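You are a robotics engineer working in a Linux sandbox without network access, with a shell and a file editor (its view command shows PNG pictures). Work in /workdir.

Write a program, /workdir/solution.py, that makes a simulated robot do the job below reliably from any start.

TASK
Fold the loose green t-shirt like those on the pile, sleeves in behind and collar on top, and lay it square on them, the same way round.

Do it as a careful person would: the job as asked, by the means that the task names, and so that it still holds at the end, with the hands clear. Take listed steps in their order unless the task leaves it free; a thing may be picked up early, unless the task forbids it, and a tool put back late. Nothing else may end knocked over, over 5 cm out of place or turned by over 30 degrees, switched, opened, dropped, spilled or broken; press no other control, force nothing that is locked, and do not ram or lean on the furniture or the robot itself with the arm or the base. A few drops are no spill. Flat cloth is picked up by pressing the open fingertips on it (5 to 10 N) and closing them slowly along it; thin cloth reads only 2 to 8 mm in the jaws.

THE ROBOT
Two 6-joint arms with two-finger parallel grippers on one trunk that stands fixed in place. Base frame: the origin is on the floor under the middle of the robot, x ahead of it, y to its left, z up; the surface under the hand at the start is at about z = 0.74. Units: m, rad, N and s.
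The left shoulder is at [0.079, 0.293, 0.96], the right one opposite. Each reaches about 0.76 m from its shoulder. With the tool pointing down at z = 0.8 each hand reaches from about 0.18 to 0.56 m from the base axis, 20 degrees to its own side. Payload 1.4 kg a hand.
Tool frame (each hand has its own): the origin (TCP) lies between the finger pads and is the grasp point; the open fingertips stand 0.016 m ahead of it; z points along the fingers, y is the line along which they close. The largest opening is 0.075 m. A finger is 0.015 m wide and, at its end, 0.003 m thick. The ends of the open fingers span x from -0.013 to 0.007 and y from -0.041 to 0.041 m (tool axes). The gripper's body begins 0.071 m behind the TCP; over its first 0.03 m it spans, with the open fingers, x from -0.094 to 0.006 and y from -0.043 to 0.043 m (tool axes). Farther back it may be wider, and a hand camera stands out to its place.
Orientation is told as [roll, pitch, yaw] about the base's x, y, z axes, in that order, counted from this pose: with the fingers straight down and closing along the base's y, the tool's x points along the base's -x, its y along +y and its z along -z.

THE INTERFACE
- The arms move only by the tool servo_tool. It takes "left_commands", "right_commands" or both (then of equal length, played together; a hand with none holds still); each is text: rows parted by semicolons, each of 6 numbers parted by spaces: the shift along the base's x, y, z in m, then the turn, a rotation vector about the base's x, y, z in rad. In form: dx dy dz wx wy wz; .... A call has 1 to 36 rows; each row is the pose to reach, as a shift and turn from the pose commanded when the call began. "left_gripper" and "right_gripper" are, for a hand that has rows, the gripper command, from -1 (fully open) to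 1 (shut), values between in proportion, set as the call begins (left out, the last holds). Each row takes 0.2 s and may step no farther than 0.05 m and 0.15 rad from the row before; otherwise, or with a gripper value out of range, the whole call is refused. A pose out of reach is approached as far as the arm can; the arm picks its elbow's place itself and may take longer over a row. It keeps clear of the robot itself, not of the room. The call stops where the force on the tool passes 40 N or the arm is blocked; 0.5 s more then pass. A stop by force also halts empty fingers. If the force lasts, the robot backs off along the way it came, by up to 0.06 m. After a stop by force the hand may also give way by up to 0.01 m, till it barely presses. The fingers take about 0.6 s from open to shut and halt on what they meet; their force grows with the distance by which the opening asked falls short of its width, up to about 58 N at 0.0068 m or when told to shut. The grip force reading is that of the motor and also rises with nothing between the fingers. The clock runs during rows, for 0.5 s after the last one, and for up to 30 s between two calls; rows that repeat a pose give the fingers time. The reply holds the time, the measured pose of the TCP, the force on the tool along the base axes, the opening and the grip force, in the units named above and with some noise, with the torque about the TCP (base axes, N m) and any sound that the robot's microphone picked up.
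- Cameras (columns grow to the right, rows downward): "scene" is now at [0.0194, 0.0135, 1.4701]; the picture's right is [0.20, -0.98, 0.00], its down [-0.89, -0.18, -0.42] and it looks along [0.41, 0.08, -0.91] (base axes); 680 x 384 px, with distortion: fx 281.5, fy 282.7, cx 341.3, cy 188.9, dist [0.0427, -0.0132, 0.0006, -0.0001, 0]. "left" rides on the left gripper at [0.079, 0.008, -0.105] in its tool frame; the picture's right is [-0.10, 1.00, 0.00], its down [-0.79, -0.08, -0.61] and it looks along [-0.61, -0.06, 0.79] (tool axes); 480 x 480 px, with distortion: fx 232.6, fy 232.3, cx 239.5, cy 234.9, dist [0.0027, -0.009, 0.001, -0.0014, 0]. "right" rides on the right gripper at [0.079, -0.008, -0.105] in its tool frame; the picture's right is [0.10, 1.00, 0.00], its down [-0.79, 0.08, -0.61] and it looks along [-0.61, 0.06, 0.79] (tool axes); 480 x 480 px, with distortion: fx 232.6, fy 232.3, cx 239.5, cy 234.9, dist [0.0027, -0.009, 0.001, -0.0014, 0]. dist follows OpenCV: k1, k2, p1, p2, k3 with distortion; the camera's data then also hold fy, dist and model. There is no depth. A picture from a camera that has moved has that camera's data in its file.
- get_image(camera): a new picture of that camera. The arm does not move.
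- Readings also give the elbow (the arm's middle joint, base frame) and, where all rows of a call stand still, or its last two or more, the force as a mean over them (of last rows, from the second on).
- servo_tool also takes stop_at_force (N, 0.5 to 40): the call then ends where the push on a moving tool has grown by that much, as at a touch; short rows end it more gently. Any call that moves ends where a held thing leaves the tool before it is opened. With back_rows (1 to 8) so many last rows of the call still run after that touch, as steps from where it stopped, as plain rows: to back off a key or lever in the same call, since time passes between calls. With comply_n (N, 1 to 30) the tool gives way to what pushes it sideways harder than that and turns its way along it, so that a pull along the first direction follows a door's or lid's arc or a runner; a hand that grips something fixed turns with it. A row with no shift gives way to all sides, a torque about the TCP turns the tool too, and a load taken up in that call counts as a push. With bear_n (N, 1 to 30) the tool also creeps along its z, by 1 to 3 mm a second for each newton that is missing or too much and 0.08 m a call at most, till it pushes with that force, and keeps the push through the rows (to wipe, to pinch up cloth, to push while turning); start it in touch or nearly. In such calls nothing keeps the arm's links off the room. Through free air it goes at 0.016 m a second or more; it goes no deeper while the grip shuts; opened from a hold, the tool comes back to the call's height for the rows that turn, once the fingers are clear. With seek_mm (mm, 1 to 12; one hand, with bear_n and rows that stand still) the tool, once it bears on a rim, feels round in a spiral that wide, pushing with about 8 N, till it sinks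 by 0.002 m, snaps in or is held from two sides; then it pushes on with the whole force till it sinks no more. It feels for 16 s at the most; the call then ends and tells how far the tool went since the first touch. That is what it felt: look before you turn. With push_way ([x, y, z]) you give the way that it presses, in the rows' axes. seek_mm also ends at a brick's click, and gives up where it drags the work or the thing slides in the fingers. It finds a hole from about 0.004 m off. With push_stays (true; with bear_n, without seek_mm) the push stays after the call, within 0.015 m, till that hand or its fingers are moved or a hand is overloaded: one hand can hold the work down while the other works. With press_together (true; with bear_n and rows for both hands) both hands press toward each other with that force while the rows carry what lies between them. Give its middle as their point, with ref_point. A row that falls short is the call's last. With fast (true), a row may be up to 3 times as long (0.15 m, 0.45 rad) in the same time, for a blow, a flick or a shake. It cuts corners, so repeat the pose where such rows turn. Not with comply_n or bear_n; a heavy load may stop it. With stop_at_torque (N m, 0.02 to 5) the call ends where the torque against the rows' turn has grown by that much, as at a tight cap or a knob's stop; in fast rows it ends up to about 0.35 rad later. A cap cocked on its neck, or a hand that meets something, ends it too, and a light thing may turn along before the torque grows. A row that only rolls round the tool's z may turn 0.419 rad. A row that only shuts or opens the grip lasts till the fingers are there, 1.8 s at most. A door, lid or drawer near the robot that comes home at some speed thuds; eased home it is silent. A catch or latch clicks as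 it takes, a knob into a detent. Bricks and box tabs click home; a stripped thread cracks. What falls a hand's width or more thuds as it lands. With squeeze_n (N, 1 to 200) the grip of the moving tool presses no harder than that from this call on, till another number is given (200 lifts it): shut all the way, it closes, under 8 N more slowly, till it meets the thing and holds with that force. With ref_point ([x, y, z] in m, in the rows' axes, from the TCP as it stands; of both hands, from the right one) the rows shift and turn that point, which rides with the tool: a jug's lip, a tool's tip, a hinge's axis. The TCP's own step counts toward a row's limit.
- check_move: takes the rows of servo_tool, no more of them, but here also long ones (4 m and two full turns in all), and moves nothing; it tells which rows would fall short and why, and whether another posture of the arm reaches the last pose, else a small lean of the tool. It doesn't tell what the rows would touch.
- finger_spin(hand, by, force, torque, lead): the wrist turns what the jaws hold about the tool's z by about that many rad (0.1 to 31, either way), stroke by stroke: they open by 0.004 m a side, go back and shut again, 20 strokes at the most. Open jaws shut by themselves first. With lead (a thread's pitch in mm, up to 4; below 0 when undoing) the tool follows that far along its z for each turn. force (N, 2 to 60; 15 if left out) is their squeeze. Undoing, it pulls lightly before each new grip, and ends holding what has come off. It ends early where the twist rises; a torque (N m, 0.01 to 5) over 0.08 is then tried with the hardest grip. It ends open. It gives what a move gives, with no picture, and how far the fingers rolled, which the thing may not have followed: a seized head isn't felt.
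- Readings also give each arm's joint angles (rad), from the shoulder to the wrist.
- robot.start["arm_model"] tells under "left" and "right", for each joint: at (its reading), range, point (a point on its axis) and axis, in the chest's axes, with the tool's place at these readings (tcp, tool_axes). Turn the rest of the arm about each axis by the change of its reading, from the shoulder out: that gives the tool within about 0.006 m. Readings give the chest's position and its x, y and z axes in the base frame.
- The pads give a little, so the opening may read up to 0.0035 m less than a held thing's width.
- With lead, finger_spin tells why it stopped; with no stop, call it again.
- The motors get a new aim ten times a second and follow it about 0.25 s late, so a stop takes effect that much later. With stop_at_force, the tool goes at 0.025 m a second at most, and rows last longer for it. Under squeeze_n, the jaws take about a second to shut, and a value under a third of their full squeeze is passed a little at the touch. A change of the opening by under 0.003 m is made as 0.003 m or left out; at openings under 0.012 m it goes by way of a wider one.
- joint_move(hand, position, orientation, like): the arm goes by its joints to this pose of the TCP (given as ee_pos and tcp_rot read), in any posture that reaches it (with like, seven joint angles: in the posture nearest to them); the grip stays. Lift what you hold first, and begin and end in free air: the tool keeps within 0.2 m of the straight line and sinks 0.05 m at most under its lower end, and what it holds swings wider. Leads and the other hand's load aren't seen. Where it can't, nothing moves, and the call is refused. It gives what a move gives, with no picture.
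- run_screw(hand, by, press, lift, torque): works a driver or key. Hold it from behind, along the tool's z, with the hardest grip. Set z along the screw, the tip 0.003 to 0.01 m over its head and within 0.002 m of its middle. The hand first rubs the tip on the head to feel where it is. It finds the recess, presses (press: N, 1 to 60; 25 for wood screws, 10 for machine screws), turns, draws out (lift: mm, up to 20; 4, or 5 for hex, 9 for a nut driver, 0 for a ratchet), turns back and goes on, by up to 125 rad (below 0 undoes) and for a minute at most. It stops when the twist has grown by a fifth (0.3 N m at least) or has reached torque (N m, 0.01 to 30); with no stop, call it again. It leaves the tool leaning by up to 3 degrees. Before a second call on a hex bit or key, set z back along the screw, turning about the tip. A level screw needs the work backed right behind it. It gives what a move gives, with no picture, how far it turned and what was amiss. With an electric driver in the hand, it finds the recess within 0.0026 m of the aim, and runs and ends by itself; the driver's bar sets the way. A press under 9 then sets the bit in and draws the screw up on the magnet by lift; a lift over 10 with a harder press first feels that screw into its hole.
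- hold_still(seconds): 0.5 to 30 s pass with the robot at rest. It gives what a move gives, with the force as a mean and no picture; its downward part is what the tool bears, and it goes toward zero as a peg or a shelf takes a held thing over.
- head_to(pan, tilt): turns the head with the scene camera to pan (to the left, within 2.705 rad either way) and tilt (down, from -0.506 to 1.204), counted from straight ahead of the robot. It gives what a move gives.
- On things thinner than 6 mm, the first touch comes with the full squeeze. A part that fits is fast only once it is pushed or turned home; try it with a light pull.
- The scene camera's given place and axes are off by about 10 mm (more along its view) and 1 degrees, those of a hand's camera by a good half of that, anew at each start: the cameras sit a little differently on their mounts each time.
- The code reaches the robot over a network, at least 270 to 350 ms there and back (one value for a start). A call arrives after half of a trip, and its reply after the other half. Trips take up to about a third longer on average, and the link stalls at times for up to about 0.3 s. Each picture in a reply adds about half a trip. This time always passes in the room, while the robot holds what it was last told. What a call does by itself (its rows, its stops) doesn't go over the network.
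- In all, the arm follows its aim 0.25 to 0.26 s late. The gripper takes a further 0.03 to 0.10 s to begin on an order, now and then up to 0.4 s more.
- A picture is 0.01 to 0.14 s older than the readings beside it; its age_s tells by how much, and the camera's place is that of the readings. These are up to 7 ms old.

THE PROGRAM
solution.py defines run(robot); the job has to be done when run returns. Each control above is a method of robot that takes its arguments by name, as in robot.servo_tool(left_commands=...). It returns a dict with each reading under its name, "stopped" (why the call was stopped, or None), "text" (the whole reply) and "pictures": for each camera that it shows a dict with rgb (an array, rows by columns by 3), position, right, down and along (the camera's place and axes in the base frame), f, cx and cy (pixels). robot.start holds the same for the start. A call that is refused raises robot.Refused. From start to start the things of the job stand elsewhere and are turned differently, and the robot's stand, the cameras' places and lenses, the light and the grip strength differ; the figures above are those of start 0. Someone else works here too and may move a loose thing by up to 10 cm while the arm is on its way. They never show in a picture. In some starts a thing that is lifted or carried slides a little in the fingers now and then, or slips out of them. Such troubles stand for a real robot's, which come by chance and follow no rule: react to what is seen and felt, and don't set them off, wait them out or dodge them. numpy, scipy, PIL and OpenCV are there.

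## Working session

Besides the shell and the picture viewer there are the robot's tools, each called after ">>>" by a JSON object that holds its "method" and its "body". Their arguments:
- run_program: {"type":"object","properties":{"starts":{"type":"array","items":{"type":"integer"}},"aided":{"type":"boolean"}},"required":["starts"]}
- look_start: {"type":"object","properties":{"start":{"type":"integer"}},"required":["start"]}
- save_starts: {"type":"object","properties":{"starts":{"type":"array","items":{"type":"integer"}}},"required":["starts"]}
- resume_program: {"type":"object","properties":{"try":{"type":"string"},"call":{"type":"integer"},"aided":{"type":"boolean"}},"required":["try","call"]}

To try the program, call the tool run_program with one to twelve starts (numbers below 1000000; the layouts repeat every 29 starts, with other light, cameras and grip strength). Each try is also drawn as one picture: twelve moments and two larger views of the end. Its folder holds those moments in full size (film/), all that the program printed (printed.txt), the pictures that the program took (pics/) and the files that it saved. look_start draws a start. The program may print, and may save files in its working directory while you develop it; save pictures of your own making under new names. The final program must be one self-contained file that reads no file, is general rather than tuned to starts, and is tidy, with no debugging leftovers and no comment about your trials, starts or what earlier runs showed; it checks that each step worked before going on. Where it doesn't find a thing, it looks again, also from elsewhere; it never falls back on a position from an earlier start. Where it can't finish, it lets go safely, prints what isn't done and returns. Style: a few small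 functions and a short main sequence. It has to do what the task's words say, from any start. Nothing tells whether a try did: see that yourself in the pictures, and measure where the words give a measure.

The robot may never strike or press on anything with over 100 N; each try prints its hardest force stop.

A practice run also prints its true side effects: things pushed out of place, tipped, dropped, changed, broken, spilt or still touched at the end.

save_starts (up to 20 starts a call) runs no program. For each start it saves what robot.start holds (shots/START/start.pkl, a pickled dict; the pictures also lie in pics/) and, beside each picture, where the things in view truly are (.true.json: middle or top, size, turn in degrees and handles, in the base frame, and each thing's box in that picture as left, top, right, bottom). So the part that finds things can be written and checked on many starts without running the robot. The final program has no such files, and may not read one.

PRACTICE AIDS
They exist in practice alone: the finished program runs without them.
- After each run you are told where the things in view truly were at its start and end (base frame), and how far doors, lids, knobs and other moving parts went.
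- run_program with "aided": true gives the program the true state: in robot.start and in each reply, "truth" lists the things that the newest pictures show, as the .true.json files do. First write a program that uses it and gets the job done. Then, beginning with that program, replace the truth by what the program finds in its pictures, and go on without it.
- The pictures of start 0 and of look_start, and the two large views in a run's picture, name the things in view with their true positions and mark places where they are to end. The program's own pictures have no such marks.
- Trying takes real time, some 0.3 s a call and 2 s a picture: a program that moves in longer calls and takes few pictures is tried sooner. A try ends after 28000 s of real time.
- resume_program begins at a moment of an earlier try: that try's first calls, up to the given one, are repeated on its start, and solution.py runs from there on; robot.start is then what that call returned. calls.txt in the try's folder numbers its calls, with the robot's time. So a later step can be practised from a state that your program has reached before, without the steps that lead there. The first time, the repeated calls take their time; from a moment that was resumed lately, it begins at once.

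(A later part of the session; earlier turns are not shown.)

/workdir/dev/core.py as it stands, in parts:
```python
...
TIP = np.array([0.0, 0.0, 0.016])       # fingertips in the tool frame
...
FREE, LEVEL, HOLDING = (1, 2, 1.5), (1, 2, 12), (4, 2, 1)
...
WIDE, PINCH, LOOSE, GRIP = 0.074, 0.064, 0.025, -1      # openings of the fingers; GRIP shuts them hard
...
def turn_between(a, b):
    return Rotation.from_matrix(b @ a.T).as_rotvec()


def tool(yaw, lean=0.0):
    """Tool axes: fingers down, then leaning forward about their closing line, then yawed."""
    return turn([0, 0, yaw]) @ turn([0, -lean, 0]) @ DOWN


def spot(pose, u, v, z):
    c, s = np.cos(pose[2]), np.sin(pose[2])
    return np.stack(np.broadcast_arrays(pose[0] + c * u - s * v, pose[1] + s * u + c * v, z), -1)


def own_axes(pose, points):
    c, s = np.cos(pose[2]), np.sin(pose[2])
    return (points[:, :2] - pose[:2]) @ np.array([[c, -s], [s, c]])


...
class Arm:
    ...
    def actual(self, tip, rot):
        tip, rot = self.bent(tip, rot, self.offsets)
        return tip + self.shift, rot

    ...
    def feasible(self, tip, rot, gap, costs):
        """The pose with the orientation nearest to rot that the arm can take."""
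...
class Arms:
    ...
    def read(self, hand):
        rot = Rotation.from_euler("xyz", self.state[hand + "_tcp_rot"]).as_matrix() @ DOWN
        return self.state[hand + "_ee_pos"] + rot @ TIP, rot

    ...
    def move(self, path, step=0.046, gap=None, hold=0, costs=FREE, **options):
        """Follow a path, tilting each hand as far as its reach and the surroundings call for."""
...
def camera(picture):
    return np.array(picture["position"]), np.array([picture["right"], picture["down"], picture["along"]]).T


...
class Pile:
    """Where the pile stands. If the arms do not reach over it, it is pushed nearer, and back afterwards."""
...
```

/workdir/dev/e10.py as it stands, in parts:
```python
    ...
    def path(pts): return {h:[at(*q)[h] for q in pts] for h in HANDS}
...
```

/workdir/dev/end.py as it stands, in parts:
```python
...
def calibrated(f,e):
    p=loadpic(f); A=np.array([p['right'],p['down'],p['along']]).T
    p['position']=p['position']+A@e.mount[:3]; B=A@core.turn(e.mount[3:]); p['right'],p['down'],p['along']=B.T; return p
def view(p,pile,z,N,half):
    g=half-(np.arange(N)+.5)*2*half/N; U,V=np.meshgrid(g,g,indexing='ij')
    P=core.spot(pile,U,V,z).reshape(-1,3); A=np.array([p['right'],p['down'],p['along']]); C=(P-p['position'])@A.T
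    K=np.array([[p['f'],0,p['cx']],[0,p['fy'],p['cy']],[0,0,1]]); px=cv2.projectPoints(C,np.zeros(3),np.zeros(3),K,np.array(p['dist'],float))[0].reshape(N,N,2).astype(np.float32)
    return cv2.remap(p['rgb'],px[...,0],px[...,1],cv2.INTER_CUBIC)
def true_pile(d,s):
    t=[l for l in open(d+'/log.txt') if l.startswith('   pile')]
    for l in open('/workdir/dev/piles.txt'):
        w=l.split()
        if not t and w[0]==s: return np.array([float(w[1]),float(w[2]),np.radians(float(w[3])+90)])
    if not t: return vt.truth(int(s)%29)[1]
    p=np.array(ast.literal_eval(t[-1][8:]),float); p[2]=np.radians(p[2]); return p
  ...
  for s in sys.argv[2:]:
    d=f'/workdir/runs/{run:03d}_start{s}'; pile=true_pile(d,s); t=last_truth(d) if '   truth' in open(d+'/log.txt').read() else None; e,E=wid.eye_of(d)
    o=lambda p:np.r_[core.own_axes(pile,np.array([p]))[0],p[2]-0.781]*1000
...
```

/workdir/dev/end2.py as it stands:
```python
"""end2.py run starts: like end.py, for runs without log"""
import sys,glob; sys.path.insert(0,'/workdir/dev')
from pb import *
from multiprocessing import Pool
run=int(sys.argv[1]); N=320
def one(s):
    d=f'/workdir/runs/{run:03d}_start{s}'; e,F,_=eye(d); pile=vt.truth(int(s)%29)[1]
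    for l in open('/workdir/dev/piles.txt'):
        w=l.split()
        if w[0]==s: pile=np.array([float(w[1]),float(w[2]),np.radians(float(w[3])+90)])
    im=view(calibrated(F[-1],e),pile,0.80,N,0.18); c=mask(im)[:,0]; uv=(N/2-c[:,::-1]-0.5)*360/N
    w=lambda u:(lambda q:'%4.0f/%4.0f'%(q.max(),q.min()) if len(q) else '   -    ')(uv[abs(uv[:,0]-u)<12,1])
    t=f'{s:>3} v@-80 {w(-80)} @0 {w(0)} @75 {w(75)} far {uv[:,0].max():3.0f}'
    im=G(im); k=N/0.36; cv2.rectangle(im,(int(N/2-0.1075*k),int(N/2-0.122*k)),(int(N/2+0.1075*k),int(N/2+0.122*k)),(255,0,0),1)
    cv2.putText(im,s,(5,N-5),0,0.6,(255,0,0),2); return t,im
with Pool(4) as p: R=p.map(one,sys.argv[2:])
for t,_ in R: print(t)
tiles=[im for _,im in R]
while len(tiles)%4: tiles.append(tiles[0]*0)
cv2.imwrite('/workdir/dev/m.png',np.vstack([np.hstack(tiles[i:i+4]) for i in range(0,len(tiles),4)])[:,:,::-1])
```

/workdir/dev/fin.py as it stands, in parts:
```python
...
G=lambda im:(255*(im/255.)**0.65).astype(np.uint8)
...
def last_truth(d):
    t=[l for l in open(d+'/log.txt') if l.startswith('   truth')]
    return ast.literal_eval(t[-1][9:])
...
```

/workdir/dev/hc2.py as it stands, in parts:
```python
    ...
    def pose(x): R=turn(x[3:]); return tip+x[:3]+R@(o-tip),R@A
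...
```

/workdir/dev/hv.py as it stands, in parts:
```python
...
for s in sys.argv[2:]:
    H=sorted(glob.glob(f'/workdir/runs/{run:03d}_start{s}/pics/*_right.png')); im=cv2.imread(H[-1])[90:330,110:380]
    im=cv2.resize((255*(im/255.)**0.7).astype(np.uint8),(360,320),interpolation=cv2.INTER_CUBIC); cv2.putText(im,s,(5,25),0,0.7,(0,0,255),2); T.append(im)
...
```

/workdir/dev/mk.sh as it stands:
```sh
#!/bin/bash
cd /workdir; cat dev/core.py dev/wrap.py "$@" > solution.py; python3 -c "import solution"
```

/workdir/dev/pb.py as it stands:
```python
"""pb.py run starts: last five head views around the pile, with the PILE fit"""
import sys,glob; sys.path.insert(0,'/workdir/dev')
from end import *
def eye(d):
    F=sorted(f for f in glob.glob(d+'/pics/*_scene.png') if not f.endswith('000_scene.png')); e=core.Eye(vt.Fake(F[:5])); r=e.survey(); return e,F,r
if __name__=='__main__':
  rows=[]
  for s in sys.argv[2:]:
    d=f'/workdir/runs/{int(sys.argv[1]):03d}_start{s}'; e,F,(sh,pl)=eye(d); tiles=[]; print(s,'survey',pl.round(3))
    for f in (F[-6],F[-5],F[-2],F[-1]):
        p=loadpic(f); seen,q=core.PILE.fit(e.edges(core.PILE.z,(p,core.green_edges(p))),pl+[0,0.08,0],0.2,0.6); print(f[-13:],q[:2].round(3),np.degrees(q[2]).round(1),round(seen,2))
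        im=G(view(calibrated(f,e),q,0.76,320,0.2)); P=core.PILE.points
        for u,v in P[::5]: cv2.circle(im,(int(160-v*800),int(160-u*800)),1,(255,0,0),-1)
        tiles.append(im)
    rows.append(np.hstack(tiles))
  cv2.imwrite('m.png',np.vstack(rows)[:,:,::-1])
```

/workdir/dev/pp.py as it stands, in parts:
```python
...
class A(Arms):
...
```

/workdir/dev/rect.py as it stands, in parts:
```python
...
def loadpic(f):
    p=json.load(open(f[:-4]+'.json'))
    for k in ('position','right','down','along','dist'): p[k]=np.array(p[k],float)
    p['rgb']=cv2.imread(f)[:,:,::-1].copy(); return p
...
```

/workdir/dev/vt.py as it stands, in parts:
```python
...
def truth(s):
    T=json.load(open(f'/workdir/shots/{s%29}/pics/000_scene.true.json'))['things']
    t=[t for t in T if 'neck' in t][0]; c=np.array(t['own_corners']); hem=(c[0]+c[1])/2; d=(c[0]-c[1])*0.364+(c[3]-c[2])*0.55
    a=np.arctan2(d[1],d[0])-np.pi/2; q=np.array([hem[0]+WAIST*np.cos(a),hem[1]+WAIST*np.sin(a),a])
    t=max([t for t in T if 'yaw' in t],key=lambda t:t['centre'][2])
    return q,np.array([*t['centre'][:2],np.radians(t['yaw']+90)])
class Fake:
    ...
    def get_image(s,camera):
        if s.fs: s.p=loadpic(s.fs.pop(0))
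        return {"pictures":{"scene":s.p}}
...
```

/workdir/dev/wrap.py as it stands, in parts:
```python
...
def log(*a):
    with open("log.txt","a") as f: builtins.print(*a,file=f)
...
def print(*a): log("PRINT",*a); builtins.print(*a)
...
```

>>> {"method": "run_program", "body": {"starts": [169,170,171,172,173,174,175,176,177,178,179,180]}}

```text
start 169: the program ran to its end; ended at 183 s after 67 calls; force stops 0; side effects: none; picture: runs/053_start169/film.png
truly, at the start (base frame, m): green t-shirt middle [0.495, 0.101, 0.742], its own corners (two of the hem, then the upper outer ends) [[0.215, 0.25, 0.742], [0.259, -0.112, 0.743], [0.654, -0.156, 0.743], [0.587, 0.389, 0.743]], the middle of its top edge [0.717, 0.128, 0.742], 100% lying open; folded green t-shirt middle [0.411, -0.358, 0.771], turned -91.0 degrees; folded green t-shirt middle [0.405, -0.352, 0.75], turned -94.0 degrees
truly, at the end (base frame, m): green t-shirt middle [0.405, -0.359, 0.796], its own corners (two of the hem, then the upper outer ends) [[0.512, -0.333, 0.792], [0.493, -0.356, 0.801], [0.462, -0.34, 0.805], [0.45, -0.359, 0.793]], the middle of its top edge [0.522, -0.364, 0.783], 28% lying open; folded green t-shirt middle [0.411, -0.358, 0.771], turned -91.0 degrees; folded green t-shirt middle [0.405, -0.352, 0.75], turned -94.0 degrees

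start 170: the program ran to its end; ended at 181 s after 68 calls; force stops 0; side effects: none; picture: runs/053_start170/film.png
truly, at the start (base frame, m): green t-shirt middle [0.448, 0.076, 0.742], its own corners (two of the hem, then the upper outer ends) [[0.176, 0.24, 0.742], [0.202, -0.124, 0.743], [0.594, -0.188, 0.743], [0.555, 0.359, 0.743]], the middle of its top edge [0.671, 0.092, 0.742], 100% lying open; folded green t-shirt middle [0.317, -0.402, 0.771], turned -95.0 degrees; folded green t-shirt middle [0.312, -0.395, 0.75], turned -98.0 degrees
truly, at the end (base frame, m): green t-shirt middle [0.316, -0.402, 0.797], its own corners (two of the hem, then the upper outer ends) [[0.413, -0.388, 0.791], [0.417, -0.466, 0.789], [0.369, -0.36, 0.811], [0.355, -0.403, 0.79]], the middle of its top edge [0.433, -0.421, 0.782], 27% lying open; folded green t-shirt middle [0.317, -0.402, 0.771], turned -95.0 degrees; folded green t-shirt middle [0.312, -0.395, 0.75], turned -98.0 degrees

start 171: the program ran to its end; ended at 218 s after 79 calls; force stops 0; side effects: none; picture: runs/053_start171/film.png
truly, at the start (base frame, m): green t-shirt middle [0.46, 0.102, 0.742], its own corners (two of the hem, then the upper outer ends) [[0.167, 0.224, 0.742], [0.246, -0.132, 0.743], [0.643, -0.139, 0.743], [0.524, 0.397, 0.743]], the middle of its top edge [0.679, 0.15, 0.742], 100% lying open; folded green t-shirt middle [0.311, -0.365, 0.771], turned -71.0 degrees; folded green t-shirt middle [0.304, -0.362, 0.75], turned -74.0 degrees
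truly, at the end (base frame, m): green t-shirt middle [0.315, -0.367, 0.798], its own corners (two of the hem, then the upper outer ends) [[0.391, -0.287, 0.788], [0.411, -0.358, 0.788], [0.351, -0.306, 0.803], [0.362, -0.336, 0.787]], the middle of its top edge [0.434, -0.338, 0.783], 26% lying open; folded green t-shirt middle [0.323, -0.362, 0.771], turned -72.0 degrees; folded green t-shirt middle [0.315, -0.363, 0.75], turned -74.0 degrees

start 172: the program ran to its end; ended at 183 s after 67 calls; force stops 0; side effects: none; picture: runs/053_start172/film.png
truly, at the start (base frame, m): green t-shirt middle [0.464, 0.091, 0.742], its own corners (two of the hem, then the upper outer ends) [[0.186, 0.244, 0.742], [0.225, -0.118, 0.743], [0.62, -0.168, 0.743], [0.56, 0.377, 0.743]], the middle of its top edge [0.687, 0.115, 0.742], 100% lying open; folded green t-shirt middle [0.358, -0.348, 0.771], turned -102.0 degrees; folded green t-shirt middle [0.353, -0.341, 0.75], turned -104.0 degrees
truly, at the end (base frame, m): green t-shirt middle [0.353, -0.346, 0.796], its own corners (two of the hem, then the upper outer ends) [[0.479, -0.3, 0.787], [0.437, -0.364, 0.804], [0.417, -0.34, 0.805], [0.396, -0.375, 0.803]], the middle of its top edge [0.464, -0.381, 0.784], 27% lying open; folded green t-shirt middle [0.358, -0.348, 0.771], turned -102.0 degrees; folded green t-shirt middle [0.353, -0.341, 0.75], turned -104.0 degrees

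start 173: the program ran to its end; ended at 221 s after 80 calls; force stops 0; side effects: none; picture: runs/053_start173/film.png
truly, at the start (base frame, m): green t-shirt middle [0.455, 0.061, 0.742], its own corners (two of the hem, then the upper outer ends) [[0.183, 0.225, 0.742], [0.209, -0.138, 0.743], [0.601, -0.204, 0.743], [0.562, 0.344, 0.743]], the middle of its top edge [0.679, 0.077, 0.742], 100% lying open; folded green t-shirt middle [0.405, -0.43, 0.771], turned -69.0 degrees; folded green t-shirt middle [0.397, -0.427, 0.75], turned -71.0 degrees
truly, at the end (base frame, m): green t-shirt middle [0.414, -0.437, 0.797], its own corners (two of the hem, then the upper outer ends) [[0.497, -0.382, 0.8], [0.502, -0.432, 0.8], [0.453, -0.365, 0.804], [0.465, -0.426, 0.789]], the middle of its top edge [0.531, -0.396, 0.781], 28% lying open; folded green t-shirt middle [0.418, -0.431, 0.771], turned -72.0 degrees; folded green t-shirt middle [0.41, -0.431, 0.75], turned -73.0 degrees

start 174: the program ran to its end; ended at 216 s after 79 calls; force stops 0; side effects: none; picture: runs/053_start174/film.png
truly, at the start (base frame, m): green t-shirt middle [0.451, 0.04, 0.742], its own corners (two of the hem, then the upper outer ends) [[0.183, 0.209, 0.742], [0.201, -0.155, 0.743], [0.591, -0.227, 0.743], [0.564, 0.321, 0.743]], the middle of its top edge [0.675, 0.052, 0.742], 100% lying open; folded green t-shirt middle [0.274, -0.411, 0.771], turned -86.0 degrees; folded green t-shirt middle [0.268, -0.406, 0.75], turned -88.0 degrees
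truly, at the end (base frame, m): green t-shirt middle [0.301, -0.415, 0.797], its own corners (two of the hem, then the upper outer ends) [[0.396, -0.381, 0.799], [0.386, -0.425, 0.801], [0.342, -0.364, 0.802], [0.346, -0.43, 0.802]], the middle of its top edge [0.415, -0.407, 0.781], 27% lying open; folded green t-shirt middle [0.297, -0.416, 0.771], turned -85.0 degrees; folded green t-shirt middle [0.29, -0.416, 0.75], turned -88.0 degrees

start 175: the program ran to its end; ended at 178 s after 67 calls; force stops 0; side effects: none; picture: runs/053_start175/film.png
truly, at the start (base frame, m): green t-shirt middle [0.553, 0.142, 0.742], its own corners (two of the hem, then the upper outer ends) [[0.28, 0.304, 0.742], [0.308, -0.06, 0.743], [0.7, -0.122, 0.743], [0.659, 0.425, 0.743]], the middle of its top edge [0.776, 0.158, 0.742], 100% lying open; folded green t-shirt middle [0.444, -0.317, 0.771], turned -94.0 degrees; folded green t-shirt middle [0.438, -0.311, 0.75], turned -97.0 degrees
truly, at the end (base frame, m): green t-shirt middle [0.441, -0.31, 0.797], its own corners (two of the hem, then the upper outer ends) [[0.533, -0.283, 0.786], [0.522, -0.314, 0.799], [0.492, -0.276, 0.809], [0.487, -0.324, 0.806]], the middle of its top edge [0.557, -0.314, 0.783], 27% lying open; folded green t-shirt middle [0.444, -0.317, 0.771], turned -94.0 degrees; folded green t-shirt middle [0.438, -0.311, 0.75], turned -97.0 degrees

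start 176: the program ran to its end; ended at 184 s after 67 calls; force stops 0; side effects: none; picture: runs/053_start176/film.png
truly, at the start (base frame, m): green t-shirt middle [0.479, 0.176, 0.742], its own corners (two of the hem, then the upper outer ends) [[0.191, 0.311, 0.742], [0.255, -0.049, 0.743], [0.652, -0.072, 0.743], [0.556, 0.469, 0.743]], the middle of its top edge [0.7, 0.216, 0.742], 100% lying open; folded green t-shirt middle [0.428, -0.303, 0.771], turned -77.0 degrees; folded green t-shirt middle [0.421, -0.299, 0.75], turned -79.0 degrees
truly, at the end (base frame, m): green t-shirt middle [0.418, -0.304, 0.798], its own corners (two of the hem, then the upper outer ends) [[0.496, -0.275, 0.806], [0.497, -0.294, 0.797], [0.46, -0.237, 0.814], [0.459, -0.312, 0.809]], the middle of its top edge [0.535, -0.284, 0.783], 26% lying open; folded green t-shirt middle [0.428, -0.303, 0.771], turned -77.0 degrees; folded green t-shirt middle [0.421, -0.299, 0.75], turned -79.0 degrees

start 177: the program ran to its end; ended at 186 s after 67 calls; force stops 0; side effects: none; picture: runs/053_start177/film.png
truly, at the start (base frame, m): green t-shirt middle [0.448, 0.156, 0.742], its own corners (two of the hem, then the upper outer ends) [[0.181, 0.327, 0.742], [0.197, -0.037, 0.743], [0.587, -0.112, 0.743], [0.563, 0.436, 0.743]], the middle of its top edge [0.672, 0.166, 0.742], 100% lying open; folded green t-shirt middle [0.418, -0.345, 0.771], turned -89.0 degrees; folded green t-shirt middle [0.412, -0.339, 0.75], turned -91.0 degrees
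truly, at the end (base frame, m): green t-shirt middle [0.412, -0.347, 0.797], its own corners (two of the hem, then the upper outer ends) [[0.527, -0.313, 0.792], [0.496, -0.344, 0.801], [0.468, -0.304, 0.807], [0.455, -0.348, 0.788]], the middle of its top edge [0.534, -0.349, 0.782], 27% lying open; folded green t-shirt middle [0.418, -0.345, 0.771], turned -89.0 degrees; folded green t-shirt middle [0.412, -0.339, 0.75], turned -91.0 degrees

start 178: the program ran to its end; ended at 229 s after 81 calls; force stops 0; side effects: none; picture: runs/053_start178/film.png
truly, at the start (base frame, m): green t-shirt middle [0.513, -0.018, 0.742], its own corners (two of the hem, then the upper outer ends) [[0.248, 0.156, 0.742], [0.259, -0.208, 0.743], [0.648, -0.288, 0.743], [0.631, 0.26, 0.743]], the middle of its top edge [0.737, -0.011, 0.742], 100% lying open; folded green t-shirt middle [0.427, -0.472, 0.771], turned -69.0 degrees; folded green t-shirt middle [0.419, -0.469, 0.75], turned -71.0 degrees
truly, at the end (base frame, m): green t-shirt middle [0.451, -0.464, 0.796], its own corners (two of the hem, then the upper outer ends) [[0.53, -0.374, 0.787], [0.563, -0.474, 0.79], [0.511, -0.419, 0.797], [0.493, -0.454, 0.791]], the middle of its top edge [0.563, -0.419, 0.78], 28% lying open; folded green t-shirt middle [0.451, -0.464, 0.771], turned -71.0 degrees; folded green t-shirt middle [0.444, -0.466, 0.75], turned -73.0 degrees

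start 179: the program ran to its end; ended at 193 s after 68 calls; force stops 0; side effects: none; picture: runs/053_start179/film.png
truly, at the start (base frame, m): green t-shirt middle [0.555, 0.172, 0.742], its own corners (two of the hem, then the upper outer ends) [[0.329, 0.396, 0.742], [0.268, 0.036, 0.743], [0.634, -0.119, 0.743], [0.726, 0.422, 0.743]], the middle of its top edge [0.776, 0.135, 0.742], 100% lying open; folded green t-shirt middle [0.416, -0.337, 0.771], turned -77.0 degrees; folded green t-shirt middle [0.409, -0.332, 0.75], turned -80.0 degrees
truly, at the end (base frame, m): green t-shirt middle [0.409, -0.344, 0.798], its own corners (two of the hem, then the upper outer ends) [[0.491, -0.3, 0.793], [0.497, -0.332, 0.799], [0.477, -0.303, 0.804], [0.447, -0.333, 0.793]], the middle of its top edge [0.53, -0.319, 0.783], 27% lying open; folded green t-shirt middle [0.416, -0.337, 0.771], turned -77.0 degrees; folded green t-shirt middle [0.409, -0.332, 0.75], turned -80.0 degrees

start 180: the program ran to its end; ended at 213 s after 79 calls; force stops 0; side effects: none; picture: runs/053_start180/film.png
truly, at the start (base frame, m): green t-shirt middle [0.486, 0.037, 0.742], its own corners (two of the hem, then the upper outer ends) [[0.193, 0.158, 0.742], [0.272, -0.198, 0.743], [0.669, -0.203, 0.743], [0.55, 0.332, 0.743]], the middle of its top edge [0.704, 0.086, 0.742], 100% lying open; folded green t-shirt middle [0.365, -0.396, 0.771], turned -60.0 degrees; folded green t-shirt middle [0.357, -0.394, 0.75], turned -63.0 degrees
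truly, at the end (base frame, m): green t-shirt middle [0.376, -0.396, 0.797], its own corners (two of the hem, then the upper outer ends) [[0.42, -0.343, 0.789], [0.439, -0.394, 0.79], [0.406, -0.317, 0.802], [0.422, -0.361, 0.783]], the middle of its top edge [0.493, -0.341, 0.777], 29% lying open; folded green t-shirt middle [0.379, -0.394, 0.771], turned -60.0 degrees; folded green t-shirt middle [0.373, -0.396, 0.75], turned -63.0 degrees
```

```bash
cd /workdir/dev; cat >> piles.txt <<'EOF'
171 0.323 -0.362 -72
173 0.418 -0.431 -72
174 0.297 -0.416 -85
178 0.451 -0.464 -71
180 0.379 -0.394 -60
EOF
python3 end2.py 53 $(seq 169 180); cat ../runs/053_*/printed.txt
```

```text
169 v@-80  120/-105 @0  121/-103 @75  114/-105 far 114
170 v@-80  118/-102 @0  120/-105 @75  114/-105 far 114
171 v@-80  121/-106 @0  123/ -97 @75  127/ -97 far 120
172 v@-80  113/ -95 @0  115/-103 @75  111/-105 far 110
173 v@-80  127/-104 @0  131/-104 @75  129/-100 far 121
174 v@-80  118/-104 @0  121/-102 @75  122/-107 far 121
175 v@-80  112/-101 @0  114/ -95 @75  120/ -89 far 113
176 v@-80  120/ -98 @0  122/ -92 @75  120/ -92 far 109
177 v@-80  115/-101 @0  118/-104 @75  110/-102 far 113
178 v@-80  129/-105 @0  130/-111 @75  133/-111 far 122
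179 v@-80  123/-101 @0  125/-105 @75  121/-103 far 119
180 v@-80  128/-107 @0  128/-107 @75  134/-106 far 128
```

View /workdir/dev/m.png

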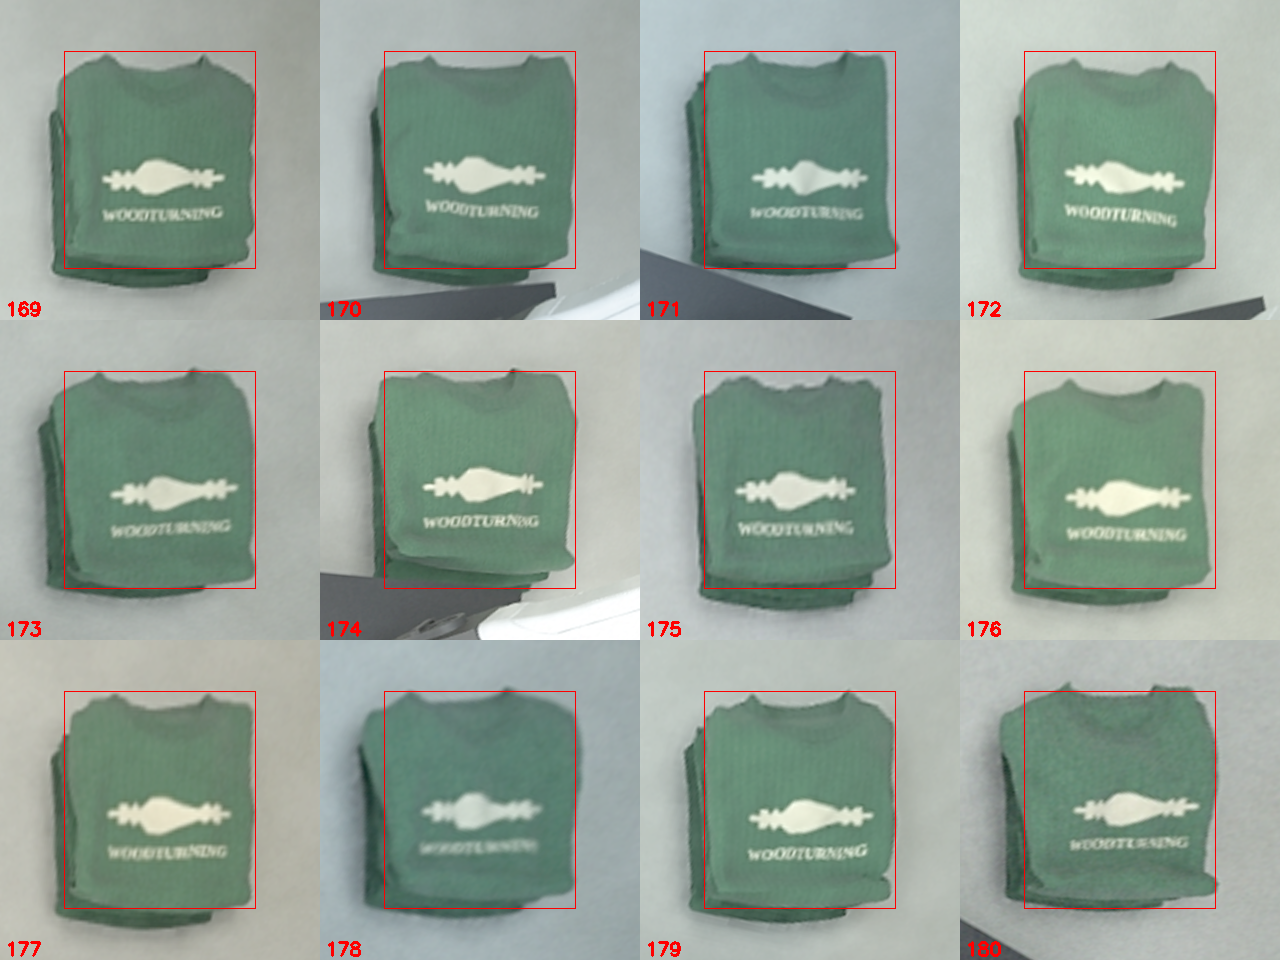

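```bash
cd /workdir/dev; cat > top.py <<'EOF'
_pb=Pile.put_back
def put_back(self):
    _pb(self); arms=self.arms
    for u,v in ((0.02,-0.11),(0.02,0.11)):
        rot=tool(self.pose[2]-np.pi/2,-1.0); tip=spot(self.pose,u,v,1.06)-rot@(np.array([0.079,-0.008,-0.105])-TIP)
        arms.move([{"right":(tip,rot)}],hold=2,gap=WIDE)
        p=arms.robot.get_image(camera="right")["pictures"]["right"]; o,A=camera(p); r=arms.read("right"); t,R=arms.model["right"].actual(*r); B=R@r[1].T
        log("   topcam",(t+B@(o-r[0])).round(4).tolist()+(B@A).round(5).ravel().tolist())
Pile.put_back=put_back
EOF
cat > ks3.py <<'EOF'
from pp import *
arms=A((0,0,0))
for n in range(29):
    _,p=vt.truth(n); o=[]
    for u,v in ((0.02,-0.11),(0.02,0.11)):
        rot=tool(p[2]-np.pi/2,-1.0); tip=spot(p,u,v,1.06)-rot@(np.array([0.079,-0.008,-0.105])-TIP); q=arms.model['right'].feasible(tip,rot,WIDE,FREE)
        o.append((tip.round(2).tolist(),np.degrees(turn_between(rot,q[1])).round().tolist()))
    print(n,o)
EOF
python3 ks3.py; ./mk.sh dev/top.py
```

```text
0 [([0.31, -0.46, 0.93], [-26.0, -9.0, -5.0]), ([0.29, -0.24, 0.93], [0.0, 0.0, 0.0])]
1 [([0.47, -0.37, 0.93], [-10.0, -5.0, -5.0]), ([0.48, -0.15, 0.93], [0.0, 0.0, 0.0])]
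2 [([0.47, -0.35, 0.93], [-18.0, -15.0, -8.0]), ([0.42, -0.13, 0.93], [0.0, 0.0, 0.0])]
3 [([0.45, -0.4, 0.93], [-16.0, -8.0, -7.0]), ([0.44, -0.18, 0.93], [0.0, 0.0, 0.0])]
4 [([0.47, -0.51, 0.93], [-43.0, -31.0, -8.0]), ([0.39, -0.3, 0.93], [-15.0, -13.0, -5.0])]
5 [([0.45, -0.38, 0.93], [-22.0, -16.0, -8.0]), ([0.41, -0.17, 0.93], [0.0, 0.0, 0.0])]
6 [([0.41, -0.43, 0.93], [-32.0, -29.0, -6.0]), ([0.3, -0.24, 0.93], [-7.0, -8.0, -2.0])]
7 [([0.46, -0.38, 0.93], [-22.0, -16.0, -8.0]), ([0.41, -0.16, 0.93], [0.0, 0.0, 0.0])]
8 [([0.45, -0.44, 0.93], [-35.0, -33.0, -7.0]), ([0.34, -0.25, 0.93], [-10.0, -11.0, -4.0])]
9 [([0.34, -0.35, 0.93], [-4.0, -1.0, -1.0]), ([0.36, -0.13, 0.93], [0.0, 0.0, 0.0])]
10 [([0.44, -0.35, 0.93], [-13.0, -8.0, -6.0]), ([0.41, -0.13, 0.93], [0.0, 0.0, 0.0])]
11 [([0.38, -0.4, 0.93], [-28.0, -28.0, -5.0]), ([0.26, -0.22, 0.93], [-4.0, -5.0, -1.0])]
12 [([0.48, -0.34, 0.93], [0.0, 0.0, 0.0]), ([0.54, -0.13, 0.93], [-2.0, 0.0, 3.0])]
13 [([0.32, -0.5, 0.93], [-30.0, -8.0, -5.0]), ([0.32, -0.28, 0.93], [0.0, 0.0, 0.0])]
14 [([0.38, -0.6, 0.93], [-37.0, -7.0, -9.0]), ([0.42, -0.38, 0.93], [-5.0, -1.0, -2.0])]
15 [([0.41, -0.37, 0.93], [0.0, 0.0, 0.0]), ([0.47, -0.16, 0.93], [0.0, 0.0, 0.0])]
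16 [([0.44, -0.45, 0.93], [-15.0, -5.0, -7.0]), ([0.48, -0.23, 0.93], [0.0, 0.0, 0.0])]
17 [([0.42, -0.36, 0.93], [-5.0, -2.0, -2.0]), ([0.45, -0.14, 0.93], [0.0, 0.0, 0.0])]
18 [([0.34, -0.46, 0.93], [-33.0, -21.0, -5.0]), ([0.26, -0.26, 0.93], [-4.0, -3.0, -1.0])]
19 [([0.39, -0.47, 0.93], [-9.0, -1.0, -4.0]), ([0.46, -0.27, 0.93], [0.0, 0.0, 0.0])]
20 [([0.5, -0.4, 0.93], [-13.0, -8.0, -8.0]), ([0.51, -0.18, 0.93], [0.0, 0.0, 0.0])]
21 [([0.34, -0.34, 0.93], [-11.0, -6.0, -3.0]), ([0.31, -0.12, 0.93], [0.0, 0.0, 0.0])]
22 [([0.39, -0.42, 0.93], [-24.0, -13.0, -6.0]), ([0.35, -0.2, 0.93], [0.0, 0.0, 0.0])]
23 [([0.5, -0.48, 0.93], [-35.0, -23.0, -12.0]), ([0.46, -0.26, 0.93], [-7.0, -6.0, -4.0])]
24 [([0.44, -0.41, 0.93], [-16.0, -8.0, -7.0]), ([0.44, -0.19, 0.93], [0.0, 0.0, 0.0])]
25 [([0.34, -0.45, 0.93], [-20.0, -5.0, -5.0]), ([0.36, -0.23, 0.93], [0.0, 0.0, 0.0])]
26 [([0.35, -0.4, 0.93], [-25.0, -17.0, -5.0]), ([0.28, -0.2, 0.93], [0.0, 0.0, 0.0])]
27 [([0.37, -0.4, 0.93], [-7.0, -1.0, -2.0]), ([0.42, -0.19, 0.93], [0.0, 0.0, 0.0])]
28 [([0.45, -0.47, 0.93], [-36.0, -27.0, -8.0]), ([0.37, -0.26, 0.93], [-9.0, -8.0, -4.0])]
```

```bash
cd /workdir/dev; cat > ks3.py <<'EOF'
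from pp import *
arms=A((0,0,0))
for n in range(29):
    _,p=vt.truth(n); o=[]
    for u,v in ((0.02,-0.11),(0.02,0.11)):
        rot=tool(p[2]+np.pi/2,-0.95); tip=spot(p,u,v,1.05)-rot@(np.array([0.079,-0.008,-0.105])-TIP); q=arms.model['right'].feasible(tip,rot,WIDE,FREE)
        o.append((tip.round(2).tolist(),np.degrees(turn_between(rot,q[1])).round().tolist()))
    print(n,o)
EOF
python3 ks3.py
```

```text
0 [([0.3, -0.57, 0.92], [2.0, -1.0, -11.0]), ([0.28, -0.35, 0.92], [0.0, 0.0, 0.0])]
1 [([0.44, -0.48, 0.92], [0.0, 0.0, 0.0]), ([0.46, -0.26, 0.92], [9.0, -6.0, 4.0])]
2 [([0.48, -0.46, 0.92], [0.0, 0.0, 0.0]), ([0.43, -0.24, 0.92], [0.0, 0.0, 0.0])]
3 [([0.43, -0.51, 0.92], [0.0, 0.0, 0.0]), ([0.43, -0.29, 0.92], [1.0, -1.0, 1.0])]
4 [([0.5, -0.62, 0.92], [9.0, -3.0, -23.0]), ([0.42, -0.41, 0.92], [0.0, 0.0, 0.0])]
5 [([0.46, -0.49, 0.92], [1.0, 0.0, -2.0]), ([0.41, -0.28, 0.92], [0.0, 0.0, 0.0])]
6 [([0.46, -0.53, 0.92], [8.0, -1.0, -24.0]), ([0.35, -0.34, 0.92], [0.0, 0.0, 0.0])]
7 [([0.47, -0.49, 0.92], [1.0, 0.0, -2.0]), ([0.42, -0.28, 0.92], [0.0, 0.0, 0.0])]
8 [([0.49, -0.55, 0.92], [9.0, -2.0, -25.0]), ([0.38, -0.36, 0.92], [0.0, 0.0, 0.0])]
9 [([0.31, -0.46, 0.92], [0.0, 0.0, 0.0]), ([0.33, -0.24, 0.92], [8.0, -3.0, 2.0])]
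10 [([0.43, -0.46, 0.92], [0.0, 0.0, 0.0]), ([0.41, -0.24, 0.92], [2.0, -1.0, 1.0])]
11 [([0.43, -0.5, 0.92], [7.0, -0.0, -24.0]), ([0.31, -0.32, 0.92], [0.0, 0.0, 0.0])]
12 [([0.43, -0.45, 0.92], [0.0, 0.0, 0.0]), ([0.49, -0.24, 0.92], [21.0, -19.0, 8.0])]
13 [([0.3, -0.61, 0.92], [3.0, -1.0, -13.0]), ([0.3, -0.39, 0.92], [0.0, 0.0, 0.0])]
14 [([0.34, -0.71, 0.92], [4.0, -2.0, -10.0]), ([0.38, -0.49, 0.92], [0.0, 0.0, 0.0])]
15 [([0.36, -0.47, 0.92], [0.0, 0.0, 0.0]), ([0.42, -0.26, 0.92], [15.0, -12.0, 5.0])]
16 [([0.41, -0.55, 0.92], [0.0, 0.0, 0.0]), ([0.44, -0.34, 0.92], [4.0, -3.0, 2.0])]
17 [([0.39, -0.47, 0.92], [0.0, 0.0, 0.0]), ([0.42, -0.25, 0.92], [11.0, -7.0, 4.0])]
18 [([0.37, -0.57, 0.92], [6.0, -2.0, -25.0]), ([0.28, -0.37, 0.92], [0.0, 0.0, 0.0])]
19 [([0.33, -0.57, 0.92], [0.0, 0.0, 0.0]), ([0.41, -0.36, 0.92], [6.0, -6.0, 3.0])]
20 [([0.47, -0.51, 0.92], [0.0, 0.0, 0.0]), ([0.49, -0.29, 0.92], [7.0, -6.0, 4.0])]
21 [([0.35, -0.45, 0.92], [0.0, 0.0, 0.0]), ([0.31, -0.23, 0.92], [0.0, 0.0, 0.0])]
22 [([0.4, -0.53, 0.92], [2.0, -0.0, -6.0]), ([0.36, -0.31, 0.92], [0.0, 0.0, 0.0])]
23 [([0.5, -0.59, 0.92], [5.0, -1.0, -10.0]), ([0.46, -0.38, 0.92], [0.0, 0.0, 0.0])]
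24 [([0.42, -0.52, 0.92], [0.0, 0.0, 0.0]), ([0.42, -0.3, 0.92], [1.0, -1.0, 0.0])]
25 [([0.31, -0.56, 0.92], [0.0, 0.0, 0.0]), ([0.33, -0.34, 0.92], [0.0, 0.0, 0.0])]
26 [([0.38, -0.51, 0.92], [3.0, -0.0, -13.0]), ([0.3, -0.31, 0.92], [0.0, 0.0, 0.0])]
27 [([0.34, -0.51, 0.92], [0.0, 0.0, 0.0]), ([0.38, -0.29, 0.92], [7.0, -5.0, 2.0])]
28 [([0.47, -0.58, 0.92], [7.0, -2.0, -20.0]), ([0.4, -0.37, 0.92], [0.0, 0.0, 0.0])]
```

```bash
cd /workdir/dev; sed -i 's/tool(self.pose\[2\]-np.pi\/2,-1.0)/tool(self.pose[2]+np.pi\/2,-0.95)/; s/u,v,1.06/u,v,1.05/' top.py; ./mk.sh dev/top.py
cat > topv.py <<'EOF'
"""topv.py run starts: hand-camera views from above the right and left edges, in the true pile's axes"""
import sys,glob; sys.path.insert(0,'/workdir/dev')
from end import *
run=int(sys.argv[1]); N=340; H=0.17; tiles=[]; k=N/2/H/1000
def green(im):
    r=cv2.GaussianBlur(im.astype(np.float32),(0,0),1); L=r.sum(2); r=r/np.median(r[L>np.percentile(L,85)],0)+0.02
    return ((r[...,0]<0.85*r[...,1])&(r[...,2]<0.97*r[...,1])&(L>20))
for s in sys.argv[2:]:
    d=f'/workdir/runs/{run:03d}_start{s}'; pile=true_pile(d,s); t=last_truth(d); C=[np.array(ast.literal_eval(l[10:])) for l in open(d+'/log.txt') if l.startswith('   topcam')]
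    F=sorted(glob.glob(d+'/pics/*_right.png'))[-2:]; n=core.own_axes(pile,np.array([t['neck']]))[0]*1000; ims=[]; txt=f'{s:>3}'
    for f,c in zip(F,C):
        p=loadpic(f); p['position']=c[:3]; p['right'],p['down'],p['along']=c[3:].reshape(3,3).T
        ims.append(view(p,pile,0.787,N,H))
    im=np.hstack([ims[1][:,:N//2-int(35*k)],ims[0][:,N//2-int(35*k):]]); 
    E=[]
    for j,sg in ((1,1),(0,-1)):
        g=cv2.morphologyEx(green(ims[j]).astype(np.uint8),cv2.MORPH_OPEN,np.ones((5,5),np.uint8)); row=[]
        for u in (-90,-45,0,45,75,100):
            x=np.nonzero(g[int(N/2-u*k)])[0]; v=(N/2-x-0.5)/k; row.append(sg*(sg*v).max() if len(v) else np.nan)
        E.append(row); txt+=(' L' if sg>0 else ' | R')+' '.join('%4.0f'%v for v in row)
    print(txt,'| width %.0f'%(np.nanmax(E[0])-np.nanmin(E[1])),'neck',n.round())
    im=G(im); cv2.rectangle(im,(int(N/2-107.5*k),int(N/2-122*k)),(int(N/2+107.5*k),int(N/2+122*k)),(255,0,0),1)
    cv2.circle(im,(int(N/2-n[1]*k),int(N/2-n[0]*k)),2,(255,255,0),-1); cv2.putText(im,s,(5,N-5),0,0.6,(255,0,0),2); tiles.append(im)
while len(tiles)%4: tiles.append(tiles[0]*0)
cv2.imwrite('/workdir/dev/m.png',np.vstack([np.hstack(tiles[i:i+4]) for i in range(0,len(tiles),4)])[:,:,::-1])
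EOF
```

```text
(no output)
```

>>> {"method": "run_program", "body": {"starts": [178,180,149,151,145,159,158,156,176,175,169,177], "aided": true}}

```text
start 178: the program ran to its end; ended at 233 s after 84 calls; force stops 0; side effects: none; picture: runs/054_start178/film.png
truly, at the start (base frame, m): green t-shirt middle [0.513, -0.018, 0.742], its own corners (two of the hem, then the upper outer ends) [[0.248, 0.156, 0.742], [0.259, -0.208, 0.743], [0.648, -0.288, 0.743], [0.631, 0.26, 0.743]], the middle of its top edge [0.737, -0.011, 0.742], 100% lying open; folded green t-shirt middle [0.427, -0.472, 0.771], turned -69.0 degrees; folded green t-shirt middle [0.419, -0.469, 0.75], turned -71.0 degrees
truly, at the end (base frame, m): green t-shirt middle [0.453, -0.468, 0.797], its own corners (two of the hem, then the upper outer ends) [[0.551, -0.396, 0.787], [0.53, -0.446, 0.8], [0.495, -0.417, 0.81], [0.498, -0.485, 0.805]], the middle of its top edge [0.566, -0.44, 0.783], 27% lying open; folded green t-shirt middle [0.453, -0.462, 0.771], turned -71.0 degrees; folded green t-shirt middle [0.447, -0.465, 0.75], turned -73.0 degrees

start 180: the program ran to its end; ended at 231 s after 83 calls; force stops 0; side effects: none; picture: runs/054_start180/film.png
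truly, at the start (base frame, m): green t-shirt middle [0.486, 0.037, 0.742], its own corners (two of the hem, then the upper outer ends) [[0.193, 0.158, 0.742], [0.272, -0.198, 0.743], [0.669, -0.203, 0.743], [0.55, 0.332, 0.743]], the middle of its top edge [0.704, 0.086, 0.742], 100% lying open; folded green t-shirt middle [0.365, -0.396, 0.771], turned -60.0 degrees; folded green t-shirt middle [0.357, -0.394, 0.75], turned -63.0 degrees
truly, at the end (base frame, m): green t-shirt middle [0.37, -0.391, 0.798], its own corners (two of the hem, then the upper outer ends) [[0.435, -0.323, 0.791], [0.454, -0.368, 0.789], [0.399, -0.318, 0.805], [0.403, -0.384, 0.786]], the middle of its top edge [0.467, -0.312, 0.782], 27% lying open; folded green t-shirt middle [0.38, -0.394, 0.771], turned -61.0 degrees; folded green t-shirt middle [0.373, -0.395, 0.75], turned -63.0 degrees

start 149: the program ran to its end; ended at 222 s after 83 calls; force stops 0; side effects: none; picture: runs/054_start149/film.png
truly, at the start (base frame, m): green t-shirt middle [0.513, -0.018, 0.742], its own corners (two of the hem, then the upper outer ends) [[0.248, 0.156, 0.742], [0.259, -0.208, 0.743], [0.648, -0.288, 0.743], [0.631, 0.26, 0.743]], the middle of its top edge [0.737, -0.011, 0.742], 100% lying open
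truly, at the end (base frame, m): green t-shirt middle [0.453, -0.468, 0.798], its own corners (two of the hem, then the upper outer ends) [[0.541, -0.423, 0.8], [0.536, -0.445, 0.789], [0.499, -0.417, 0.806], [0.501, -0.469, 0.811]], the middle of its top edge [0.568, -0.436, 0.778], 27% lying open; folded green t-shirt middle [0.451, -0.466, 0.771], turned -72.0 degrees; folded green t-shirt middle [0.443, -0.469, 0.75], turned -74.0 degrees

start 151: the program ran to its end; ended at 225 s after 83 calls; force stops 0; side effects: none; picture: runs/054_start151/film.png
truly, at the start (base frame, m): green t-shirt middle [0.486, 0.037, 0.742], its own corners (two of the hem, then the upper outer ends) [[0.193, 0.158, 0.742], [0.272, -0.198, 0.743], [0.669, -0.203, 0.743], [0.55, 0.332, 0.743]], the middle of its top edge [0.704, 0.086, 0.742], 100% lying open; folded green t-shirt middle [0.365, -0.396, 0.771], turned -60.0 degrees; folded green t-shirt middle [0.357, -0.394, 0.75], turned -63.0 degrees
truly, at the end (base frame, m): green t-shirt middle [0.374, -0.403, 0.799], its own corners (two of the hem, then the upper outer ends) [[0.45, -0.362, 0.794], [0.443, -0.373, 0.805], [0.389, -0.328, 0.804], [0.42, -0.427, 0.806]], the middle of its top edge [0.473, -0.346, 0.785], 25% lying open; folded green t-shirt middle [0.382, -0.395, 0.771], turned -62.0 degrees; folded green t-shirt middle [0.375, -0.397, 0.75], turned -63.0 degrees

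start 145: the program ran to its end; ended at 227 s after 84 calls; force stops 0; side effects: none; picture: runs/054_start145/film.png
truly, at the start (base frame, m): green t-shirt middle [0.451, 0.04, 0.742], its own corners (two of the hem, then the upper outer ends) [[0.183, 0.209, 0.742], [0.201, -0.155, 0.743], [0.591, -0.227, 0.743], [0.564, 0.321, 0.743]], the middle of its top edge [0.675, 0.052, 0.742], 100% lying open; folded green t-shirt middle [0.274, -0.411, 0.771], turned -86.0 degrees; folded green t-shirt middle [0.268, -0.406, 0.75], turned -88.0 degrees
truly, at the end (base frame, m): green t-shirt middle [0.304, -0.418, 0.799], its own corners (two of the hem, then the upper outer ends) [[0.371, -0.377, 0.789], [0.382, -0.438, 0.8], [0.365, -0.375, 0.806], [0.365, -0.441, 0.806]], the middle of its top edge [0.427, -0.419, 0.779], 27% lying open; folded green t-shirt middle [0.305, -0.414, 0.771], turned -85.0 degrees; folded green t-shirt middle [0.298, -0.414, 0.75], turned -88.0 degrees

start 159: the program ran to its end; ended at 231 s after 85 calls; force stops 0; side effects: none; picture: runs/054_start159/film.png
truly, at the start (base frame, m): green t-shirt middle [0.47, -0.07, 0.742], its own corners (two of the hem, then the upper outer ends) [[0.201, 0.099, 0.742], [0.22, -0.265, 0.743], [0.61, -0.337, 0.743], [0.583, 0.211, 0.743]], the middle of its top edge [0.694, -0.058, 0.742], 100% lying open; folded green t-shirt middle [0.36, -0.545, 0.771], turned -101.0 degrees; folded green t-shirt middle [0.355, -0.538, 0.75], turned -104.0 degrees
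truly, at the end (base frame, m): green t-shirt middle [0.342, -0.549, 0.797], its own corners (two of the hem, then the upper outer ends) [[0.437, -0.53, 0.795], [0.439, -0.598, 0.797], [0.415, -0.553, 0.81], [0.401, -0.562, 0.797]], the middle of its top edge [0.449, -0.586, 0.784], 28% lying open; folded green t-shirt middle [0.344, -0.55, 0.771], turned -100.0 degrees; folded green t-shirt middle [0.339, -0.544, 0.75], turned -103.0 degrees

start 158: the program ran to its end; ended at 234 s after 84 calls; force stops 0; side effects: none; picture: runs/054_start158/film.png
truly, at the start (base frame, m): green t-shirt middle [0.475, -0.047, 0.742], its own corners (two of the hem, then the upper outer ends) [[0.182, 0.076, 0.742], [0.26, -0.281, 0.743], [0.657, -0.288, 0.743], [0.54, 0.248, 0.743]], the middle of its top edge [0.694, 0.0, 0.742], 100% lying open; folded green t-shirt middle [0.288, -0.448, 0.771], turned -90.0 degrees; folded green t-shirt middle [0.282, -0.443, 0.75], turned -93.0 degrees
truly, at the end (base frame, m): green t-shirt middle [0.297, -0.455, 0.798], its own corners (two of the hem, then the upper outer ends) [[0.383, -0.424, 0.786], [0.397, -0.481, 0.79], [0.356, -0.409, 0.807], [0.336, -0.471, 0.79]], the middle of its top edge [0.413, -0.461, 0.785], 26% lying open; folded green t-shirt middle [0.306, -0.456, 0.771], turned -91.0 degrees; folded green t-shirt middle [0.299, -0.453, 0.75], turned -93.0 degrees

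start 156: the program ran to its end; ended at 248 s after 87 calls; force stops 0; side effects: none; picture: runs/054_start156/film.png
truly, at the start (base frame, m): green t-shirt middle [0.487, 0.067, 0.742], its own corners (two of the hem, then the upper outer ends) [[0.212, 0.225, 0.742], [0.245, -0.138, 0.743], [0.638, -0.195, 0.742], [0.589, 0.351, 0.743]], the middle of its top edge [0.71, 0.087, 0.742], 100% lying open; folded green t-shirt middle [0.328, -0.374, 0.771], turned -56.0 degrees; folded green t-shirt middle [0.32, -0.373, 0.75], turned -58.0 degrees
truly, at the end (base frame, m): green t-shirt middle [0.345, -0.368, 0.799], its own corners (two of the hem, then the upper outer ends) [[0.413, -0.292, 0.788], [0.42, -0.347, 0.794], [0.392, -0.306, 0.811], [0.396, -0.369, 0.806]], the middle of its top edge [0.453, -0.312, 0.783], 27% lying open; folded green t-shirt middle [0.349, -0.365, 0.771], turned -64.0 degrees; folded green t-shirt middle [0.342, -0.368, 0.75], turned -65.0 degrees

start 176: the program ran to its end; ended at 184 s after 71 calls; force stops 0; side effects: none; picture: runs/054_start176/film.png
truly, at the start (base frame, m): green t-shirt middle [0.479, 0.176, 0.742], its own corners (two of the hem, then the upper outer ends) [[0.191, 0.311, 0.742], [0.255, -0.049, 0.743], [0.652, -0.072, 0.743], [0.556, 0.469, 0.743]], the middle of its top edge [0.7, 0.216, 0.742], 100% lying open; folded green t-shirt middle [0.428, -0.303, 0.771], turned -77.0 degrees; folded green t-shirt middle [0.421, -0.299, 0.75], turned -79.0 degrees
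truly, at the end (base frame, m): green t-shirt middle [0.418, -0.307, 0.797], its own corners (two of the hem, then the upper outer ends) [[0.51, -0.274, 0.788], [0.51, -0.29, 0.794], [0.467, -0.25, 0.805], [0.452, -0.304, 0.795]], the middle of its top edge [0.537, -0.284, 0.783], 28% lying open; folded green t-shirt middle [0.428, -0.303, 0.771], turned -77.0 degrees; folded green t-shirt middle [0.421, -0.299, 0.75], turned -79.0 degrees

start 175: the program ran to its end; ended at 191 s after 71 calls; force stops 0; side effects: none; picture: runs/054_start175/film.png
truly, at the start (base frame, m): green t-shirt middle [0.553, 0.142, 0.742], its own corners (two of the hem, then the upper outer ends) [[0.28, 0.304, 0.742], [0.308, -0.06, 0.743], [0.7, -0.122, 0.743], [0.659, 0.425, 0.743]], the middle of its top edge [0.776, 0.158, 0.742], 100% lying open; folded green t-shirt middle [0.444, -0.317, 0.771], turned -94.0 degrees; folded green t-shirt middle [0.438, -0.311, 0.75], turned -97.0 degrees
truly, at the end (base frame, m): green t-shirt middle [0.441, -0.313, 0.799], its own corners (two of the hem, then the upper outer ends) [[0.551, -0.287, 0.786], [0.516, -0.325, 0.792], [0.512, -0.307, 0.803], [0.481, -0.323, 0.791]], the middle of its top edge [0.561, -0.316, 0.782], 27% lying open; folded green t-shirt middle [0.444, -0.317, 0.771], turned -94.0 degrees; folded green t-shirt middle [0.438, -0.311, 0.75], turned -97.0 degrees

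start 169: the program ran to its end; ended at 192 s after 71 calls; force stops 0; side effects: none; picture: runs/054_start169/film.png
truly, at the start (base frame, m): green t-shirt middle [0.495, 0.101, 0.742], its own corners (two of the hem, then the upper outer ends) [[0.215, 0.25, 0.742], [0.259, -0.112, 0.743], [0.654, -0.156, 0.743], [0.587, 0.389, 0.743]], the middle of its top edge [0.717, 0.128, 0.742], 100% lying open; folded green t-shirt middle [0.411, -0.358, 0.771], turned -91.0 degrees; folded green t-shirt middle [0.405, -0.352, 0.75], turned -94.0 degrees
truly, at the end (base frame, m): green t-shirt middle [0.403, -0.353, 0.798], its own corners (two of the hem, then the upper outer ends) [[0.522, -0.314, 0.788], [0.487, -0.339, 0.798], [0.449, -0.314, 0.809], [0.451, -0.371, 0.808]], the middle of its top edge [0.523, -0.365, 0.784], 27% lying open; folded green t-shirt middle [0.411, -0.358, 0.771], turned -92.0 degrees; folded green t-shirt middle [0.405, -0.352, 0.75], turned -94.0 degrees

start 177: the program ran to its end; ended at 190 s after 71 calls; force stops 0; side effects: none; picture: runs/054_start177/film.png
truly, at the start (base frame, m): green t-shirt middle [0.448, 0.156, 0.742], its own corners (two of the hem, then the upper outer ends) [[0.181, 0.327, 0.742], [0.197, -0.037, 0.743], [0.587, -0.112, 0.743], [0.563, 0.436, 0.743]], the middle of its top edge [0.672, 0.166, 0.742], 100% lying open; folded green t-shirt middle [0.418, -0.345, 0.771], turned -89.0 degrees; folded green t-shirt middle [0.412, -0.339, 0.75], turned -91.0 degrees
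truly, at the end (base frame, m): green t-shirt middle [0.412, -0.348, 0.796], its own corners (two of the hem, then the upper outer ends) [[0.509, -0.333, 0.79], [0.502, -0.37, 0.794], [0.47, -0.305, 0.811], [0.454, -0.342, 0.796]], the middle of its top edge [0.535, -0.35, 0.782], 28% lying open; folded green t-shirt middle [0.418, -0.345, 0.771], turned -89.0 degrees; folded green t-shirt middle [0.412, -0.339, 0.75], turned -91.0 degrees
```

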